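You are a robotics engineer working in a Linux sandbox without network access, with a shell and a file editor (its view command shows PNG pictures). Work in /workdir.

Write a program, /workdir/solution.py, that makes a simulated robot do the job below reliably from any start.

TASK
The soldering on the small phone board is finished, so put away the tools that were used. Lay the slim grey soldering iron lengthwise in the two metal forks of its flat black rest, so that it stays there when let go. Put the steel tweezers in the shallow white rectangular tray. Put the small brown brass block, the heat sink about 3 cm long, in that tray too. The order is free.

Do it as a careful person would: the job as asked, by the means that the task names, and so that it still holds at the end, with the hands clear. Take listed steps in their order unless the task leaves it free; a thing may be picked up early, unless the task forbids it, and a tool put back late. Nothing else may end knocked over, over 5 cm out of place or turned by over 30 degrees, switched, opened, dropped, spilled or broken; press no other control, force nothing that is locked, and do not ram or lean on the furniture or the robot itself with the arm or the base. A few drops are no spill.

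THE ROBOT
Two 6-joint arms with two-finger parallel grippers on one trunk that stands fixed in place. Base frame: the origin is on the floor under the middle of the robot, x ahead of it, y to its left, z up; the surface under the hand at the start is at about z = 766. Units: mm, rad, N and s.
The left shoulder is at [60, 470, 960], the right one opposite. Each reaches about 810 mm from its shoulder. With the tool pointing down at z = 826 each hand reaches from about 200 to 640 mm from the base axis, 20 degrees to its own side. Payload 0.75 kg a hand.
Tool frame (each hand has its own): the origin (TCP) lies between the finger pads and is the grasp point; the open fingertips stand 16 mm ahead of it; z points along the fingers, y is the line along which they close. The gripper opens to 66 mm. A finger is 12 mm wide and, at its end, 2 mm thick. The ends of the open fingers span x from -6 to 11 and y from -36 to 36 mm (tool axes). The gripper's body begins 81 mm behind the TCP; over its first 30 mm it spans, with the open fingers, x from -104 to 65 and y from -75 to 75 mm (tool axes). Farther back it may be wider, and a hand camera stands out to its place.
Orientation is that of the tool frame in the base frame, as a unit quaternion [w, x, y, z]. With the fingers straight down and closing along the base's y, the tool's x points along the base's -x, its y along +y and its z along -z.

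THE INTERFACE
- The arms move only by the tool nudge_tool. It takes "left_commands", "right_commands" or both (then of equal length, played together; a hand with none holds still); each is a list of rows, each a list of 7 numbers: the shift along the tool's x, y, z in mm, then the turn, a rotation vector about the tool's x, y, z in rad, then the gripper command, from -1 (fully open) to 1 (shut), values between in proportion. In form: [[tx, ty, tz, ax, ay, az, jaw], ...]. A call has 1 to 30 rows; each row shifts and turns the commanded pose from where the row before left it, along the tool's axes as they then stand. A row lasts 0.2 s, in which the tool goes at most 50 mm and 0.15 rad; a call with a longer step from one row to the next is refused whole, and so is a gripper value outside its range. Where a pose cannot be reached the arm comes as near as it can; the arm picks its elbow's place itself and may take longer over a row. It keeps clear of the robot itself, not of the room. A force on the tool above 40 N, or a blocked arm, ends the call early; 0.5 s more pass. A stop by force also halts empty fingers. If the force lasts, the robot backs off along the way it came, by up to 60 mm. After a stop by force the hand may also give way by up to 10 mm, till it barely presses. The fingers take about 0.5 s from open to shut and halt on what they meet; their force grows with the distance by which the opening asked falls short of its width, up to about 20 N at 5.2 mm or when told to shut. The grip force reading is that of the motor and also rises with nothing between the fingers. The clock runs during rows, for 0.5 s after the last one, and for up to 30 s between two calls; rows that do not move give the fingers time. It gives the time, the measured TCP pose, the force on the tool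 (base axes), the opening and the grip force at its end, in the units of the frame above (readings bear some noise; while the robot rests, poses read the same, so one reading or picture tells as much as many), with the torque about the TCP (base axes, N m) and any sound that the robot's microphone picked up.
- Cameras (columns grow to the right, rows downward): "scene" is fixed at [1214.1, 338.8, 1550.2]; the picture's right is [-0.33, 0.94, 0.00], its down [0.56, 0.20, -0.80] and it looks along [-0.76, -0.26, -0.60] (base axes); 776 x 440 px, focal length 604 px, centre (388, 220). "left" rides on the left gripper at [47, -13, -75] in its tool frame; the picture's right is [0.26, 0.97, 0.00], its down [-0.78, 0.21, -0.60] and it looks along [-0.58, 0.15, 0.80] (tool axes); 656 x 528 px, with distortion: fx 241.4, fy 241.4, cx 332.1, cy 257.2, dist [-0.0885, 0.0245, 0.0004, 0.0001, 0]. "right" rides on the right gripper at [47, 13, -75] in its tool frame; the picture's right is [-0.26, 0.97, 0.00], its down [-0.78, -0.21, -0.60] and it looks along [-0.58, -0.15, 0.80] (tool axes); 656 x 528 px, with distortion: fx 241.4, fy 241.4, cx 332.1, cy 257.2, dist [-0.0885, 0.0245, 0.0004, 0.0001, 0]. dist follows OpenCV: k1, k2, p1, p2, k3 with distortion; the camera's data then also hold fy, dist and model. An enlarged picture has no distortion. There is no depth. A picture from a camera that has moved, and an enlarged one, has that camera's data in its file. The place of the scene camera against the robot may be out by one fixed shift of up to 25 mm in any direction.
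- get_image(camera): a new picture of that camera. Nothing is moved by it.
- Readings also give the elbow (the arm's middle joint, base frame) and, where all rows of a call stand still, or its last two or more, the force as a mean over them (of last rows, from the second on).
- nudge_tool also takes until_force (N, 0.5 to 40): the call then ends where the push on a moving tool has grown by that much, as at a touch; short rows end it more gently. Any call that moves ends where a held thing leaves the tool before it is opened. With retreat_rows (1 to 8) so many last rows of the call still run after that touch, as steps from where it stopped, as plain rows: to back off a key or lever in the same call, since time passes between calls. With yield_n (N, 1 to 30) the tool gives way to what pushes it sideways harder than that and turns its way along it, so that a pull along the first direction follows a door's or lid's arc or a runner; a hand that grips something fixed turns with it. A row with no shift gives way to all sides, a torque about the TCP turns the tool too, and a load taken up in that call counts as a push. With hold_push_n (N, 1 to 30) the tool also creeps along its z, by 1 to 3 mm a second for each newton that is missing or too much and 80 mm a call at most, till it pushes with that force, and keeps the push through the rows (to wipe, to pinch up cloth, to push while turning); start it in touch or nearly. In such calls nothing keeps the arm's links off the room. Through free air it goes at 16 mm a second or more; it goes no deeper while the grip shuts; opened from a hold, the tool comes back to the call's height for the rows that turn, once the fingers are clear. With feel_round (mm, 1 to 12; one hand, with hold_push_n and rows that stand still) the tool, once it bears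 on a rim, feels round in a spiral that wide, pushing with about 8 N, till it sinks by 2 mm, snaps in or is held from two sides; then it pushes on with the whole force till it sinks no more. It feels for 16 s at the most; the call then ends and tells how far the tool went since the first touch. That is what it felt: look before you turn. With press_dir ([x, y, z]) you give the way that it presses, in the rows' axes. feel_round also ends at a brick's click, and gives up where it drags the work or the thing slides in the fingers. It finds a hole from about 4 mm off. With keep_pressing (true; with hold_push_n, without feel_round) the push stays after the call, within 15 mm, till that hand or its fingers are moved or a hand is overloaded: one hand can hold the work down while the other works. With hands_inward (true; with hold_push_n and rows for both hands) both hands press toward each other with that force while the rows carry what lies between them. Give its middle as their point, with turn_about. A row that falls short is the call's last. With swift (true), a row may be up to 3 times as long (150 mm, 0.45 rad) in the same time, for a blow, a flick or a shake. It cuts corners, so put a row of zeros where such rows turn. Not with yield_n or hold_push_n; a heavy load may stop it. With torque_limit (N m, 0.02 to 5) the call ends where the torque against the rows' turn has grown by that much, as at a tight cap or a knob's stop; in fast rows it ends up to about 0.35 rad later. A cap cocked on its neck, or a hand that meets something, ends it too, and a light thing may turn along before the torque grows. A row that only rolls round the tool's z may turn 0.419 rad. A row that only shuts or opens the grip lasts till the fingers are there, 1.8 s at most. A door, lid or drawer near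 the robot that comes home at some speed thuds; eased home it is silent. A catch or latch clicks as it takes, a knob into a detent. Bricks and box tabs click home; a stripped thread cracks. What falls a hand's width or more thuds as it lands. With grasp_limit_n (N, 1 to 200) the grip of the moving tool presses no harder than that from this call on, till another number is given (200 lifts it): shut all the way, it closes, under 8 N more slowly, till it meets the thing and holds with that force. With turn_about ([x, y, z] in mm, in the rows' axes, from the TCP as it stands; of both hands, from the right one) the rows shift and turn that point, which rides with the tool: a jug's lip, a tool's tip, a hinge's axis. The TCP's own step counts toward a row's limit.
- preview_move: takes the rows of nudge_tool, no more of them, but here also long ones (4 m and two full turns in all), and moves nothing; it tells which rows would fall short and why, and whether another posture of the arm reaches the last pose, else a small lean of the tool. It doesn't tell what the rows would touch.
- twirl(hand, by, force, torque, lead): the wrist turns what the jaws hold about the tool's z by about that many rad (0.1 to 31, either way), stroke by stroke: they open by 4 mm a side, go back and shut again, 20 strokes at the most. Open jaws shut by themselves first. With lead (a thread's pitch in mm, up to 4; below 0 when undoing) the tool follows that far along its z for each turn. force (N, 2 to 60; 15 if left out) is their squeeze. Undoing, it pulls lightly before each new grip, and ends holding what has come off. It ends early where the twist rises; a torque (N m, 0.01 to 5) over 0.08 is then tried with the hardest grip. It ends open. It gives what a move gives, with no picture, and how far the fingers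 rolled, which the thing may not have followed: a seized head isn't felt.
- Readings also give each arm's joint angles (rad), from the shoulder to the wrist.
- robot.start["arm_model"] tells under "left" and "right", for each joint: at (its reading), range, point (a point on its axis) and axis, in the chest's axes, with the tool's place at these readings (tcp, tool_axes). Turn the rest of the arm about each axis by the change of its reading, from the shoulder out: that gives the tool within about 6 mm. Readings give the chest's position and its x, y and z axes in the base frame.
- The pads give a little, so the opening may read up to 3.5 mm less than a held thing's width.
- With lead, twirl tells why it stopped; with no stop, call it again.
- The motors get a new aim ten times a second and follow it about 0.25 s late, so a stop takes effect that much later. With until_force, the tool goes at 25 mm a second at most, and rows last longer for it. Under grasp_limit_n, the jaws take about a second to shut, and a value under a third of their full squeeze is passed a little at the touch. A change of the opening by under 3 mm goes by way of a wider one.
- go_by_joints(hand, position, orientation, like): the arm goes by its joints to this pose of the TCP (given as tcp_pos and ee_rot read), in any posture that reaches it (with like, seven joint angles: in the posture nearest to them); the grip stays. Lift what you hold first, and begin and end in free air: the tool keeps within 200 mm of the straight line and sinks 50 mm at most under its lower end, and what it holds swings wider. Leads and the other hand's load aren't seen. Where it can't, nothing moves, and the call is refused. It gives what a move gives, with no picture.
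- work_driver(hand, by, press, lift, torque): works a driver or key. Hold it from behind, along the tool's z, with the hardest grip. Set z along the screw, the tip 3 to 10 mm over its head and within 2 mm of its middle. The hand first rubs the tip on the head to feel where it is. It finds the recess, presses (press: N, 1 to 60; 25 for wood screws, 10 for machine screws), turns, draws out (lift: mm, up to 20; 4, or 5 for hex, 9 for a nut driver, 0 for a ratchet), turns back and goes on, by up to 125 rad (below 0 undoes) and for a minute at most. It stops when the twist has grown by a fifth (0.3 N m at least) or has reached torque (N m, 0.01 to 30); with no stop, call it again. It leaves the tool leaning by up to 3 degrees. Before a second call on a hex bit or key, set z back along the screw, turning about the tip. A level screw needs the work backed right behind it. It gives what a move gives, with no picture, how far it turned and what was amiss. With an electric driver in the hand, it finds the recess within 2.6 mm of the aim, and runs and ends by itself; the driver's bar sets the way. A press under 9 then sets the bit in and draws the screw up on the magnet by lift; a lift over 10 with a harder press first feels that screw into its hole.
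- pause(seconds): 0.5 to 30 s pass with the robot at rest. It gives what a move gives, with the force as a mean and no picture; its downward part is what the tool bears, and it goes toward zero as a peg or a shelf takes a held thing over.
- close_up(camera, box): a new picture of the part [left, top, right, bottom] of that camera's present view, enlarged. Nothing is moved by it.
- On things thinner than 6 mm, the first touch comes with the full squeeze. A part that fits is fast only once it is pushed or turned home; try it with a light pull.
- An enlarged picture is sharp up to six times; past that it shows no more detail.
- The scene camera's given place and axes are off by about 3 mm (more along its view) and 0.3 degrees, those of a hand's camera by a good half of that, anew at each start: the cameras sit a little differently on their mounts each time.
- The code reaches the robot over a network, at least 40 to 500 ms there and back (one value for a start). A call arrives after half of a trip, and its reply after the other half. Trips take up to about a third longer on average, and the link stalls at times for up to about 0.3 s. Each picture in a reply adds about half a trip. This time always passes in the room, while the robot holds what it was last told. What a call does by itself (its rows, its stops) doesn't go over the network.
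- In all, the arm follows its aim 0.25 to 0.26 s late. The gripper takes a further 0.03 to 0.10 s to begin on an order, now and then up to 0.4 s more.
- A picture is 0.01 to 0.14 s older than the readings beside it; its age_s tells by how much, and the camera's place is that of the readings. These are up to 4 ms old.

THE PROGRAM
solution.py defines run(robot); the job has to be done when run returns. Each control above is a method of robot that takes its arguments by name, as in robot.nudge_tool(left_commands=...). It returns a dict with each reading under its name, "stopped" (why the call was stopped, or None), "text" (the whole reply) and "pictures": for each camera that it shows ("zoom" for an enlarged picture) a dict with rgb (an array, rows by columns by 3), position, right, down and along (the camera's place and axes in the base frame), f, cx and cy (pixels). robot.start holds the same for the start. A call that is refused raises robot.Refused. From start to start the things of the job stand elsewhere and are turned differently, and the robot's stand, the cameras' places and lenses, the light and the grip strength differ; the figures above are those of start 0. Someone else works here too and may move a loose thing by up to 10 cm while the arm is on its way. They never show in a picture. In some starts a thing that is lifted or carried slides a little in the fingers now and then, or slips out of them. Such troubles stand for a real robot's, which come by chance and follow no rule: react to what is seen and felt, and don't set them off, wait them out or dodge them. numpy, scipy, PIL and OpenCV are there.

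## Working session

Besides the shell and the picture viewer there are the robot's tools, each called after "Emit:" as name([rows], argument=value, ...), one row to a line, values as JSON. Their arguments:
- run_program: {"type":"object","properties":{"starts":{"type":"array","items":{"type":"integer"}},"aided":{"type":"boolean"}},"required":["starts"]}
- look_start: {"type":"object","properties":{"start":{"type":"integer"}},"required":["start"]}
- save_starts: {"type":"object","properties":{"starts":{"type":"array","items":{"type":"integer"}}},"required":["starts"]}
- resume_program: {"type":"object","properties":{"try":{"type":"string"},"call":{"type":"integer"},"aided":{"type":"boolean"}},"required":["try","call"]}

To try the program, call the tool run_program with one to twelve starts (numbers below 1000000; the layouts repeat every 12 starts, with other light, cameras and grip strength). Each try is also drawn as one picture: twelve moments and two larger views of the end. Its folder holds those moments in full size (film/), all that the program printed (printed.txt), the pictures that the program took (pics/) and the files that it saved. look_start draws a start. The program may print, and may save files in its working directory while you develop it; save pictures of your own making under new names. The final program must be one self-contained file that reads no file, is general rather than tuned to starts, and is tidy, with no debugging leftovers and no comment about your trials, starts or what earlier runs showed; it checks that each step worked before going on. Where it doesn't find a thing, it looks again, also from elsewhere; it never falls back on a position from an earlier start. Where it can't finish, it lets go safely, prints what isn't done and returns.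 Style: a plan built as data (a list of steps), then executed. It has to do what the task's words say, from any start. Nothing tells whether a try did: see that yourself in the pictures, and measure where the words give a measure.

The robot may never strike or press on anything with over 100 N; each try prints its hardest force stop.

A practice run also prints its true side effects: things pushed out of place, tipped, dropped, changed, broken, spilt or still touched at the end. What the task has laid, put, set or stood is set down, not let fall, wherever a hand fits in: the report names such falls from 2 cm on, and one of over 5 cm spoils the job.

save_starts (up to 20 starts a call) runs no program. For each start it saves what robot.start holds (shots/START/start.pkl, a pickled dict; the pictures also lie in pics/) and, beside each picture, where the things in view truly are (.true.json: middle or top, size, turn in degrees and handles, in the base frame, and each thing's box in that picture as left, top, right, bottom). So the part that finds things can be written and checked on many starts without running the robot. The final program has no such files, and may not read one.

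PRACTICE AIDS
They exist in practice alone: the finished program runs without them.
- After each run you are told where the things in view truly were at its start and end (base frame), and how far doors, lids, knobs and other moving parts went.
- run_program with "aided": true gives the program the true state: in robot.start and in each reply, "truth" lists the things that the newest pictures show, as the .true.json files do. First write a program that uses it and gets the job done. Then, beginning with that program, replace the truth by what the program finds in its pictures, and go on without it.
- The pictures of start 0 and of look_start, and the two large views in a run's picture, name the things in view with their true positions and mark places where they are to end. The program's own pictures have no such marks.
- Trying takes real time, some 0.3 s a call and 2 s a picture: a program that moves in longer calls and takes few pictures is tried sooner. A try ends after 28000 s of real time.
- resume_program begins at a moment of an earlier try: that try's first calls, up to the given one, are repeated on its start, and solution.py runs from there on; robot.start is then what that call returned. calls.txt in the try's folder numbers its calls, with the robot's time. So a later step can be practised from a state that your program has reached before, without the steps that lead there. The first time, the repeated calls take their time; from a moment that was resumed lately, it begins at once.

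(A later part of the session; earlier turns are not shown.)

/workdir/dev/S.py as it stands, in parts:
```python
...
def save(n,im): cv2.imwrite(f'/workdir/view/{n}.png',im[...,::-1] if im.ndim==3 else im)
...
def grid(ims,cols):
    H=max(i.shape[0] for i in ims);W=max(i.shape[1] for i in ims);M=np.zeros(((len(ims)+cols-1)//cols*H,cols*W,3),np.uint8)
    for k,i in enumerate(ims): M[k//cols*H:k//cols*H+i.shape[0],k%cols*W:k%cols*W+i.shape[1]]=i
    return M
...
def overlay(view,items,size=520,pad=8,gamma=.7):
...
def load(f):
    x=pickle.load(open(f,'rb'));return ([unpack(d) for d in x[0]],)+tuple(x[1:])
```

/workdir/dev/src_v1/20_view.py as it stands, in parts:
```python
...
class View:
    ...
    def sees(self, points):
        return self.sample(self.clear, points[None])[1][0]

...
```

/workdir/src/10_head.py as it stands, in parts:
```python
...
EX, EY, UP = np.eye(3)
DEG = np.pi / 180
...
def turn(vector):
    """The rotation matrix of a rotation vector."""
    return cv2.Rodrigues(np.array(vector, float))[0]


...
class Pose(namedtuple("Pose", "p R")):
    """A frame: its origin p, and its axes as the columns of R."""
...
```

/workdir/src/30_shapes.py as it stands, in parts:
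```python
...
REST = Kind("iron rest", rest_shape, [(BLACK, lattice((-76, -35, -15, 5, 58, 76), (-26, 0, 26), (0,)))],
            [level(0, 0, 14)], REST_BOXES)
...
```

```bash
cd /workdir && grep -v "stroke\|locate" runs/007_start3/log.txt | cut -c1-200 | head -n 130
```

```text
0 0s STEP look_round soldering iron
1 3s     TRUTH soldering iron (366. -87. 776. -23.)
1 3s     TRUTH iron rest (447. -102. 804. 153.)
1 3s     TRUTH steel tweezers (411. 99. 775. 173.)
1 3s     TRUTH parts tray (460. 170. 770. -92.)
1 3s     TRUTH brass heat sink (610. 57. 774. 83.)
1 3s     TRUTH iron rest (459. -107. 801. -117.)
9 10s     TRUTH parts tray (460. 170. 774. -90.)
22 28s mount left [ 1.89 -0.32 -2.39] 0.826
22 28s mount right [ 1.04  2.54 -2.62] 0.897
22 28s detect tray (0.68 0.55 0.52 0.52 0.5 0.47 0.43 0.41 0.4 0.39) (0.59 0.29 0.29 0.52) (0.636 [442.75 165.06 769.28]@-90.3,[ 2.48 -2.19])
22 28s scale 1.003
22 28s   survey left [380.  141.8 948.1] ([-22.69  -3.92  10.72  -0.07  -0.19   0.91] [1.33 1.46 0.9 ])
22 28s   survey left [500.2 128.5 938.5] ([-18.72  -6.32   9.88   0.15  -0.2    1.1 ] [2.12 1.07 1.01])
22 28s   survey right [359.3 -71.2 948.9] ([-22.4  -12.     8.81  -1.3   -1.67   3.56] [0.8  1.06 0.57])
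22 28s   survey right [440.2 -69.  939.3] ([-20.15 -10.87   9.35  -2.04  -1.55   3.64] [0.7  0.69 0.43])
22 28s STEP find soldering iron
22 28s detect iron rest (0.57 0.52 0.47 0.46 0.46 0.43 0.43 0.42 0.41 0.41) (0.42 0.29 0.24 0.4 0.28 0.31 0.23 0.25 0.27 0.18) (0.459 [ 444.67 -121.51  787.75]@-27.4,[3.7  7.23])
22 28s detect soldering iron (0.67 0.58 0.56 0.51 0.39 0.38 0.38 0.36 0.36 0.34) (0.65 0.53 0.46 0.38) (0.654 [ 344.5  -101.32  776.  ]@67.0,[ 3.42 -0.04])
22 28s STEP find tweezers
22 28s detect tray (0.76 0.72 0.71 0.7 0.59 0.55 0.55 0.53 0.53 0.45) (0.64 0.47 0.55 0.57) (0.638 [442.79 166.71 769.25]@-90.1,[ 2.61 -2.08])
22 28s detect tweezers (0.71 0.7 0.7 0.69 0.68 0.68 0.67 0.66 0.65 0.64) (0.67 0.39 0.36 0.36) (0.711 [386.37  95.13 774.78]@-97.8,[-0.5   3.24])
22 28s STEP find heat sink
22 28s detect heat sink (0.78 0.72 0.56 0.55 0.49 0.47 0.47 0.42 0.4 0.39) (0.66 0.67 0.38 0.38) (0.67 [597.08  49.61 773.49]@95.2,[-2.5 -0.9])
22 28s STEP choose_grasp soldering iron
22 28s grasp right ((-47 0 0) [0. 1. 0.] 13.2 5. 1.175) 1.311 [ 327.55 -141.18  784.2 ] yaw 67 z [ 0. -0. -1.] span 445 q [ 0.85  0.8   1.49  0.04  0.85 -0.26]
22 28s STEP approach soldering iron
27 66s confirm soldering iron 0.6 [ 0.7   0.88  0.62  0.13 -0.06  0.03] [ 345.2  -100.44  776.62]
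33 74s confirm soldering iron 0.58 [ 0.05 -0.03  0.19 -0.03  0.01  0.09] [ 345.25 -100.47  776.8 ]
36 77s confirm soldering iron 0.58 [ 0.46  1.23  0.31  0.16 -0.06 -0.09] [345.71 -99.25 777.11]
39 83s STEP take soldering iron
39 83s at grasp [ 0.58  0.96  2.4   0.   -0.   -0.  ]
40 85s     TRUTH soldering iron (366. -87. 776. -24.)
40 85s closed 12.
41 88s     TRUTH soldering iron (365. -89. 787. -24.)
43 88s inspect soldering iron (0.71 0.71 0.71 0.71 0.37 0.58) [ 2.29 -0.34  1.22  0.    0.76 -0.04] [ 342.19 -102.83  786.7 ] opening 12.
43 88s STEP carry soldering iron
43 88s berth 0.143 [-29.    0.   23.1] 0. [380.51 -92.02 819.84] yaw -27 z [ 0.05  0.04 -1.  ] span 513 q [0.84 0.91 1.12 0.02 1.05 1.38]
44 91s     TRUTH soldering iron (365. -89. 838. -24.)
45 98s     TRUTH soldering iron (422. -92. 830. -85.)
46 103s     TRUTH soldering iron (436. -96. 829. -117.)
47 104s     TRUTH soldering iron (437. -95. 835. -118.)
47 104s STEP set_down soldering iron
49 104s inspect soldering iron (0.64 0.63 0.58 0.63 0.37 0.34) [-0.86 -0.83 -0.06  0.   -0.61  0.35] [ 416.69 -110.33  836.28] opening 12.
49 104s confirm iron rest 0.49 [ 0.59  2.79  1.5   0.07  1.6  -2.05] [ 445.27 -118.72  789.25]
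50 108s     TRUTH soldering iron (437. -92. 828. -120.)
51 109s     TRUTH soldering iron (439. -91. 830. -119.)
52 111s     TRUTH soldering iron (439. -90. 830. -119.)
54 111s inspect soldering iron (0.65 0.64 0.65 0.65 0.37 0.36) [ 0.36 -0.7   0.08 -0.    0.37  0.54] [ 418.49 -105.54  830.79] opening 12.
54 111s confirm iron rest 0.49 [ 1.63  1.59  1.67  0.06  0.13 -0.16] [ 446.89 -117.13  790.92]
55 115s     TRUTH soldering iron (439. -84. 825. -119.)
55 115s     TRUTH iron rest (447. -99. 804. 152.)
55 115s     TRUTH iron rest (459. -105. 801. -118.)
56 117s     TRUTH soldering iron (437. -88. 820. -120.)
56 117s     TRUTH iron rest (447. -98. 804. 152.)
56 117s     TRUTH iron rest (459. -105. 802. -118.)
57 118s     TRUTH soldering iron (439. -88. 820. -120.)
57 118s     TRUTH iron rest (448. -98. 804. 151.)
57 118s     TRUTH iron rest (460. -104. 801. -119.)
59 118s inspect soldering iron (0.53 0.34 0.48 0.33 0.69 0.24) [ 0.66 -0.73 -3.76  0.03 -5.56  0.46] [ 417.87 -103.59  820.16] opening 12.
59 118s confirm iron rest 0.33 [ 0.28 -0.08 -0.07 -1.58  0.01  0.14] [ 447.17 -117.21  790.85]
59 118s SETBACK the iron rest is not where it was
59 118s STEP follow soldering iron
60 122s     TRUTH soldering iron (438. -89. 837. -120.)
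60 122s     TRUTH iron rest (448. -99. 804. 151.)
60 122s     TRUTH iron rest (460. -106. 801. -119.)
61 128s     TRUTH soldering iron (405. -84. 840. -59.)
62 133s     TRUTH soldering iron (368. -86. 840. -24.)
68 133s     TRUTH soldering iron (367. -86. 840. -24.)
70 133s detect iron rest (0.47 0.42 0.42 0.41 0.21 0.21 0.21 0.2) (0.32 0.36 0.2 0.27 0.08 0.1 0.2 0.12 0.32 0.36) (0.392 [ 597.11 -210.04  797.28]@-6.3,[ 2.24 -8.46])
70 133s SETBACK the iron rest is not to be seen from here
70 133s STEP put_back soldering iron
72 153s     TRUTH soldering iron (365. -86. 836. -24.)
73 157s     TRUTH soldering iron (366. -84. 781. -23.)
74 159s     TRUTH soldering iron (365. -84. 777. -24.)
75 162s     TRUTH soldering iron (367. -85. 776. -26.)
76 165s STEP look_round soldering iron
99 196s   survey left [400.9 144.8 939.9] ([-21.36  -3.92  10.32   0.2   -0.11   0.86] [1.52 1.55 0.97])
99 196s   survey left [519.7 136.1 929.3] ([-18.62  -6.2    9.84   0.34  -0.49   1.16] [2.37 1.07 1.09])
99 196s   survey right [382.4 -58.5 944.1] ([-21.41 -11.7    8.81  -1.28  -1.54   3.43] [0.88 0.96 0.54])
99 196s   survey right [462.3 -60.4 931.2] ([-19.27 -10.39   8.99  -2.09  -1.5    3.42] [0.78 0.6  0.45])
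99 196s confirm soldering iron 0.67 [-0.96 -0.05 -1.85 -0.57  0.45 -2.89] [344.35 -99.32 776.13]
99 196s confirm tray 0.61 [-0.36 -0.05 -0.47 -0.18 -0.13 -0.02] [442.43 166.66 768.78]
99 196s confirm tweezers 0.72 [-0.13 -1.62  0.09 -0.    1.28  0.16] [386.25  93.52 774.87]
99 196s confirm heat sink 0.65 [ 0.01  0.08  0.09  0.09  0.16 -0.21] [597.08  49.69 773.58]
99 196s STEP find soldering iron
99 196s detect iron rest (0.52 0.5 0.49 0.48 0.48 0.45 0.44 0.42 0.41 0.4) (0.3 0.42 0.31 0.41 0.24 0.21 0.29 0.32 0.18 0.25) (0.464 [ 420.81 -107.37  786.06]@151.0,[-7.73 -4.25])
99 196s STEP find tweezers
99 196s STEP find heat sink
99 196s STEP choose_grasp soldering iron
99 196s grasp right ((-47 0 0) [0. 1. 0.] 13.2 5. 1.175) 3.129 [ 324.9  -139.27  785.26] yaw 64 z [ 0.04  0.08 -1.  ] span 433 q [ 0.86  0.76  1.55  0.06  0.74 -0.22]
99 196s STEP approach soldering iron
104 229s confirm soldering iron 0.68 [ 0.85  0.66  0.53 -0.06  0.03  0.03] [345.2  -98.66 776.66]
109 236s confirm soldering iron 0.65 [ 0.11  0.29  0.11 -0.03  0.02 -0.11] [345.31 -98.36 776.77]
113 240s confirm soldering iron 0.64 [ 0.36  0.28  0.31  0.02 -0.   -0.09] [345.67 -98.08 777.07]
116 246s STEP take soldering iron
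116 246s at grasp [ 0.73  1.23  2.3   0.   -0.01  0.01]
117 249s     TRUTH soldering iron (367. -85. 776. -27.)
117 249s closed 12.
118 251s     TRUTH soldering iron (366. -87. 785. -27.)
119 253s     TRUTH soldering iron (366. -85. 788. -27.)
121 253s inspect soldering iron (0.75 0.75 0.75 0.75 0.41 0.4) [ 0.69  0.11  0.43 -0.    0.23 -0.59] [343.9  -99.01 787.81] opening 12.
121 253s STEP carry soldering iron
121 253s berth 0.831 [-29.    0.   23.1] 0. [ 475.74 -142.54  832.12] yaw -208 z [ 0.15  0.09 -0.98] span 523 q [ 0.66  0.93  1.06  0.    0.98 -1.91]
122 257s     TRUTH soldering iron (365. -86. 840. -27.)
123 263s     TRUTH soldering iron (421. -93. 833. 26.)
124 269s     TRUTH soldering iron (465. -110. 832. 62.)
125 270s     TRUTH soldering iron (466. -109. 835. 62.)
125 270s STEP set_down soldering iron
127 270s inspect soldering iron (0.64 0.59 0.62 0.46 0.38 0.37) [-0.58 -0.51 -0.68  0.   -1.44  0.4 ] [ 445.26 -124.84  835.46] opening 12.
127 270s confirm iron rest 0.31 [ 0.45  0.39  0.24 -0.11 -0.03 -0.  ] [ 421.26 -106.98  786.3 ]
127 270s SETBACK the iron rest is not where it was
127 270s STEP follow soldering iron
128 274s     TRUTH soldering iron (466. -109. 838. 62.)
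129 280s     TRUTH soldering iron (404. -84. 842. 7.)
130 286s     TRUTH soldering iron (369. -83. 844. -26.)
131 287s     TRUTH soldering iron (368. -85. 838. -26.)
139 287s detect iron rest (0.47 0.42 0.41 0.4 0.21 0.19 0.19 0.19) (0.32 0.3 0.37 0.2 0.08 0.1 0.18 0.08 0.33 0.34) (0.402 [ 589.32 -214.18  784.84]@-8.8,[0.12 5.05])
139 287s SETBACK the iron rest is not to be seen from here
139 287s STEP put_back soldering iron
140 299s     TRUTH soldering iron (368. -85. 839. -26.)
142 306s     TRUTH soldering iron (367. -85. 781. -27.)
143 308s     TRUTH soldering iron (367. -85. 776. -27.)
144 311s     TRUTH soldering iron (366. -85. 776. -26.)
145 315s STEP look_round soldering iron
168 345s   survey left [400.1 144.8 941. ] ([-21.5   -4.47  10.44   0.21  -0.07   0.92] [1.53 1.61 0.94])
168 345s   survey left [519.1 136.4 928.9] ([-18.46  -6.12   9.84   0.28  -0.39   1.12] [2.46 1.11 1.14])
168 345s   survey right [381.1 -57.8 942.8] ([-21.7  -11.75   8.74  -1.21  -1.54   3.52] [0.81 0.95 0.53])
168 345s   survey right [462.3 -59.6 932.7] ([-19.55 -10.32   9.21  -2.04  -1.66   3.51] [0.81 0.61 0.46])
168 345s confirm soldering iron 0.67 [-1.16 -0.96 -1.04 -1.    0.5  -0.2 ] [344.32 -99.86 776.58]
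```

```bash
cd /workdir && grep -v "stroke\|locate" runs/007_start3/log.txt | cut -c1-180 | tail -n +131 | head -n 150 | grep -v "survey\|STEP find"
```

```text
168 345s confirm tray 0.6 [ 0.06  0.01  0.05 -0.01  0.01  0.  ] [442.49 166.67 768.83]
168 345s confirm tweezers 0.72 [-0.39 -2.64 -0.    0.36  1.26  0.12] [385.86  90.88 774.86]
168 345s confirm heat sink 0.66 [-0.1  -0.01 -0.06  0.06  0.21 -0.07] [596.99  49.68 773.52]
168 345s detect iron rest (0.54 0.53 0.5 0.47 0.47 0.46 0.45 0.44 0.43 0.42) (0.3 0.42 0.4 0.42 0.31 0.25 0.22 0.35 0.22 0.18) (0.501 [ 445.63 -121.    787.76]@-28.9,[5.43 3.05])
168 345s STEP choose_grasp soldering iron
168 345s grasp right ((-47 0 0) [0. 1. 0.] 13.2 5. 1.175) 3.374 [ 325.06 -138.73  786.03] yaw 64 z [-0.  0. -1.] span 450 q [ 0.87  0.8   1.47  0.04  0.87 -0.19]
168 345s STEP approach soldering iron
173 381s confirm soldering iron 0.66 [ 0.59  0.23  0.45 -0.13  0.06  0.15] [344.91 -99.63 777.03]
178 388s confirm soldering iron 0.64 [ 0.25  0.45  0.16 -0.06  0.03 -0.12] [345.15 -99.18 777.18]
183 394s confirm soldering iron 0.61 [ 0.61  0.84  0.42  0.04 -0.02 -0.14] [345.76 -98.34 777.6 ]
184 396s STEP take soldering iron
184 396s at grasp [-0.21 -0.41  0.53 -0.   -0.    0.  ]
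185 399s     TRUTH soldering iron (367. -86. 776. -26.)
185 399s closed 12.
186 401s     TRUTH soldering iron (366. -87. 784. -26.)
187 403s     TRUTH soldering iron (367. -85. 791. -26.)
189 403s inspect soldering iron (0.72 0.73 0.73 0.72 0.43 0.41) [ 1.51  0.01  0.84  0.   -0.89 -0.72] [344.76 -99.19 791.17] opening 12.
189 403s STEP carry soldering iron
189 403s berth 0.178 [-29.    0.   23.1] 0. [380.31 -86.54 816.82] yaw -29 z [ 0.07  0.02 -1.  ] span 514 q [ 0.86  0.92  1.12 -0.01  1.05  1.45]
190 407s     TRUTH soldering iron (366. -86. 838. -27.)
191 413s     TRUTH soldering iron (424. -91. 835. -89.)
192 418s     TRUTH soldering iron (436. -94. 834. -118.)
193 420s     TRUTH soldering iron (437. -94. 834. -119.)
193 420s STEP set_down soldering iron
195 420s     TRUTH soldering iron (437. -94. 835. -119.)
195 420s inspect soldering iron (0.66 0.66 0.58 0.67 0.35 0.37) [-1.2  -0.66  0.01 -0.   -0.21  0.49] [ 418.03 -109.05  836.14] opening 12.
195 420s confirm iron rest 0.49 [ 1.59  0.38  0.21 -1.37 -0.15  0.84] [ 447.22 -120.62  787.97]
196 423s     TRUTH soldering iron (438. -91. 827. -117.)
197 423s     TRUTH soldering iron (438. -91. 826. -117.)
198 423s inspect soldering iron (0.71 0.71 0.71 0.71 0.36 0.39) [ 0.66 -0.64  0.88 -0.    0.48  0.46] [ 418.09 -106.63  827.32] opening 12.
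198 423s confirm iron rest 0.48 [ 0.46  0.2   0.37 -0.23 -0.19  0.26] [ 447.67 -120.42  788.34]
199 427s     TRUTH soldering iron (439. -89. 814. -117.)
199 427s     TRUTH iron rest (448. -97. 804. 151.)
199 427s     TRUTH iron rest (460. -104. 801. -119.)
200 429s     TRUTH brass heat sink (610. 57. 774. 82.)
200 429s     TRUTH iron rest (460. -103. 801. -119.)
201 431s     TRUTH soldering iron (439. -90. 814. -117.)
201 431s     TRUTH iron rest (448. -98. 804. 151.)
201 431s     TRUTH brass heat sink (610. 57. 774. 83.)
201 431s     TRUTH iron rest (460. -104. 801. -119.)
202 431s     TRUTH brass heat sink (610. 57. 774. 82.)
203 431s inspect soldering iron (0.68 0.6 0.68 0.69 0.33 0.39) [-0.13 -0.46  0.44 -0.   -0.18  0.34] [ 419.24 -105.14  813.95] opening 12.
203 431s confirm iron rest 0.43 [ 0.49  2.07 -0.65 -0.08 -0.59 -0.99] [ 448.16 -118.34  787.69]
204 434s     TRUTH soldering iron (442. -86. 814. -117.)
204 434s     TRUTH iron rest (451. -94. 804. 151.)
204 434s     TRUTH iron rest (462. -101. 801. -119.)
205 436s     TRUTH iron rest (463. -101. 801. -119.)
206 439s     TRUTH iron rest (462. -101. 801. -119.)
206 439s at berth [ 1.8   2.55  7.17  0.01 -0.01  0.  ]
206 439s STEP let_go soldering iron
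207 466s     TRUTH soldering iron (441. -86. 814. -117.)
207 466s     TRUTH iron rest (451. -94. 803. 151.)
207 466s     TRUTH steel tweezers (412. 99. 775. 173.)
207 466s     TRUTH brass heat sink (610. 57. 774. 83.)
208 469s     TRUTH soldering iron (440. -88. 845. -118.)
208 469s     TRUTH iron rest (446. -94. 824. 150.)
208 469s     TRUTH iron rest (457. -101. 819. -120.)
209 471s     TRUTH soldering iron (442. -87. 853. -117.)
209 471s     TRUTH iron rest (448. -92. 829. 151.)
209 471s     TRUTH iron rest (458. -98. 823. -120.)
209 471s STEP check soldering iron
211 471s confirm iron rest 0.14 [-0.76 -0.06 -1.54 -0.26 -0.32  0.28] [ 447.4  -118.4   786.15]
211 471s SETBACK the iron rest is not where it was
211 471s STEP look_round tweezers
212 475s     TRUTH soldering iron (309. -218. 1052. -90.)
212 475s     TRUTH iron rest (310. -220. 1021. 178.)
212 475s     TRUTH iron rest (320. -220. 1012. -93.)
213 482s     TRUTH soldering iron (311. -218. 1052. -90.)
213 482s     TRUTH iron rest (310. -220. 1020. 178.)
213 482s     TRUTH iron rest (320. -221. 1011. -93.)
214 482s     TRUTH soldering iron (310. -218. 1052. -90.)
215 482s     TRUTH iron rest (320. -221. 1010. -93.)
217 482s     TRUTH iron rest (320. -220. 1010. -93.)
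220 487s     TRUTH iron rest (310. -220. 1019. 177.)
220 487s     TRUTH iron rest (320. -221. 1009. -93.)
221 487s     TRUTH soldering iron (311. -218. 1052. -90.)
223 490s     TRUTH soldering iron (172. 185. 8. -153.)
229 500s     TRUTH iron rest (73. -366. 25. -144.)
235 508s confirm soldering iron 0.12 [-1.94  2.76  1.54 -0.91 -1.41  0.93] [419.89 -98.59 815.75]
235 508s confirm tray 0.61 [-0.05 -0.04 -0.15  0.13  0.02  0.2 ] [442.44 166.63 768.68]
235 508s confirm tweezers 0.72 [ 0.03 -0.3  -0.19  0.19  0.92 -0.06] [385.88  90.58 774.68]
235 508s confirm heat sink 0.65 [ 0.23 -0.03 -0.22  0.11  0.05 -0.11] [597.22  49.65 773.3 ]
235 508s STEP choose_grasp tweezers
235 508s grasp left ((0 0 0) [0. 1. 0.] 11. 3. 0.) 8.258 [385.41  87.01 787.68] yaw -98 z [-0.  0. -1.] span 511 q [-0.83  0.98  1.13 -0.01  1.03  0.89]
235 508s STEP approach tweezers
241 526s confirm tweezers 0.76 [ 0.11  0.21  0.08 -0.1   0.03  0.13] [385.99  90.79 774.76]
244 529s confirm tweezers 0.71 [ 0.22 -0.06  0.26 -0.07  0.04  0.04] [386.21  90.73 775.02]
247 532s confirm tweezers 0.65 [-0.11  0.17 -0.02 -0.13  0.01  0.02] [386.1   90.91 775.  ]
250 539s STEP take tweezers
250 539s at grasp [ 1.09  0.22  2.36 -0.   -0.   -0.  ]
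251 542s     TRUTH steel tweezers (409. 99. 775. 167.)
251 542s     TRUTH brass heat sink (610. 57. 774. 82.)
251 542s closed 1.4
252 544s     TRUTH steel tweezers (406. 102. 779. 167.)
253 546s     TRUTH steel tweezers (410. 99. 784. 167.)
255 546s inspect tweezers (0.66 0.66 0.67 0.66 0.32 0.66) [-0.46  0.48  0.58 -0.1   1.11  0.56] [387.3   89.74 784.47] opening 1.4
255 546s STEP carry tweezers
255 546s berth 7.922 [-2.43  4.41  7.  ] -29.983 [446.02 168.38 791.53] yaw -119 z [-0.05 -0.08 -1.  ] span 502 q [-0.59  0.93  1.19 -0.12  1.02  1.57]
256 550s     TRUTH steel tweezers (410. 100. 799. 167.)
257 554s     TRUTH steel tweezers (467. 179. 792. 146.)
258 555s     TRUTH steel tweezers (471. 179. 796. 146.)
258 555s STEP set_down tweezers
259 555s     TRUTH steel tweezers (471. 180. 796. 146.)
260 555s inspect tweezers (0.61 0.59 0.66 0.61 0.62 0.61) [ 7.46 -0.01  0.22 -0.14 -0.15  0.44] [452.99 179.6  796.25] opening 1.4
260 555s confirm tray 0.66 [-1.23  2.52 -1.15  0.6   0.04  0.25] [441.21 169.16 767.53]
261 558s     TRUTH steel tweezers (465. 172. 787. 146.)
263 558s inspect tweezers (0.64 0.64 0.62 0.64 0.64 0.62) [-0.8   0.02  0.64 -0.09  0.03  0.18] [446.01 171.71 786.63] opening 1.4
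263 558s confirm tray 0.74 [-0.42  0.12 -0.2   0.24  0.31 -0.17] [440.78 169.28 767.33]
264 562s     TRUTH steel tweezers (464. 171. 779. 146.)
266 562s inspect tweezers (0.66 0.64 0.66 0.66 0.65 0.62) [ 0.03  0.06  0.38 -0.1   0.09 -0.13] [445.08 171.23 777.09] opening 1.4
266 562s confirm tray 0.73 [-0.29 -0.02 -0.16  0.08  0.19 -0.06] [440.49 169.26 767.17]
267 565s     TRUTH steel tweezers (465. 171. 777. 146.)
268 566s     TRUTH steel tweezers (464. 172. 777. 146.)
269 568s     TRUTH steel tweezers (464. 173. 775. 146.)
269 568s at berth [-0.89  0.49 -0.25  0.    0.   -0.  ]
269 568s STEP let_go tweezers
270 572s     TRUTH steel tweezers (468. 170. 775. 150.)
270 572s     TRUTH parts tray (463. 169. 770. -92.)
270 572s     TRUTH parts tray (463. 169. 774. -90.)
271 575s STEP check tweezers
273 575s confirm tray 0.66 [ 0.75 -1.01 -1.53 -0.55  0.18  0.35] [441.24 168.25 765.63]
273 575s confirm tweezers 0.63 [ 0.53 -3.08  1.09 -0.07 -2.03  0.41] [444.84 169.31 774.72]
273 575s check True [-0.67  3.17  9.28]@-30.1,[-1.53  1.49]
273 575s STEP choose_grasp heat sink
273 575s grasp left ((0 0 0) [1. 0. 0.] 24.5 3. 0.) 26.108 [593.05  50.33 788.28] yaw -9 z [ 0.57 -0.09 -0.82] span 597 q [-0.73  1.42  0.34  0.4   0.89 -0.73]
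273 575s STEP approach heat sink
278 591s     TRUTH brass heat sink (605. 27. 774. 82.)
283 596s confirm heat sink 0.09 [-0.84 -1.65  0.1  -0.04  0.12  3.23] [596.38  48.   773.41]
283 596s SETBACK the heat sink is not where it was
283 596s STEP look_round tweezers
283 596s SETBACK the left arm does not reach
283 596s STEP look_round tweezers
283 596s SETBACK the left arm does not reach
283 596s STEP look_round tweezers
283 596s SETBACK the left arm does not reach
283 596s STEP look_round tweezers
283 596s SETBACK the left arm does not reach
283 596s STEP look_round tweezers
283 596s SETBACK the left arm does not reach
283 596s STEP look_round heat sink
283 596s SETBACK the left arm does not reach
```

```bash
cd /workdir && cat > dev/t21.py <<'E'
from S import *
views,n=load('runs/007_start3/survey022.pkl')
p=Pose(np.array([444.67,-121.51,787.75]),turn(-27.4*DEG*UP)@turn(-3.7*DEG*EY)@turn(7.23*DEG*EX))
ims=[overlay(v,[(REST.shape,p,1)],size=480) for v in views if v.sees(p.p[None])[0]]
print(len(ims),n)
save('out',grid(ims,3))
E
python3 dev/t21.py
```

```text
6 6
```

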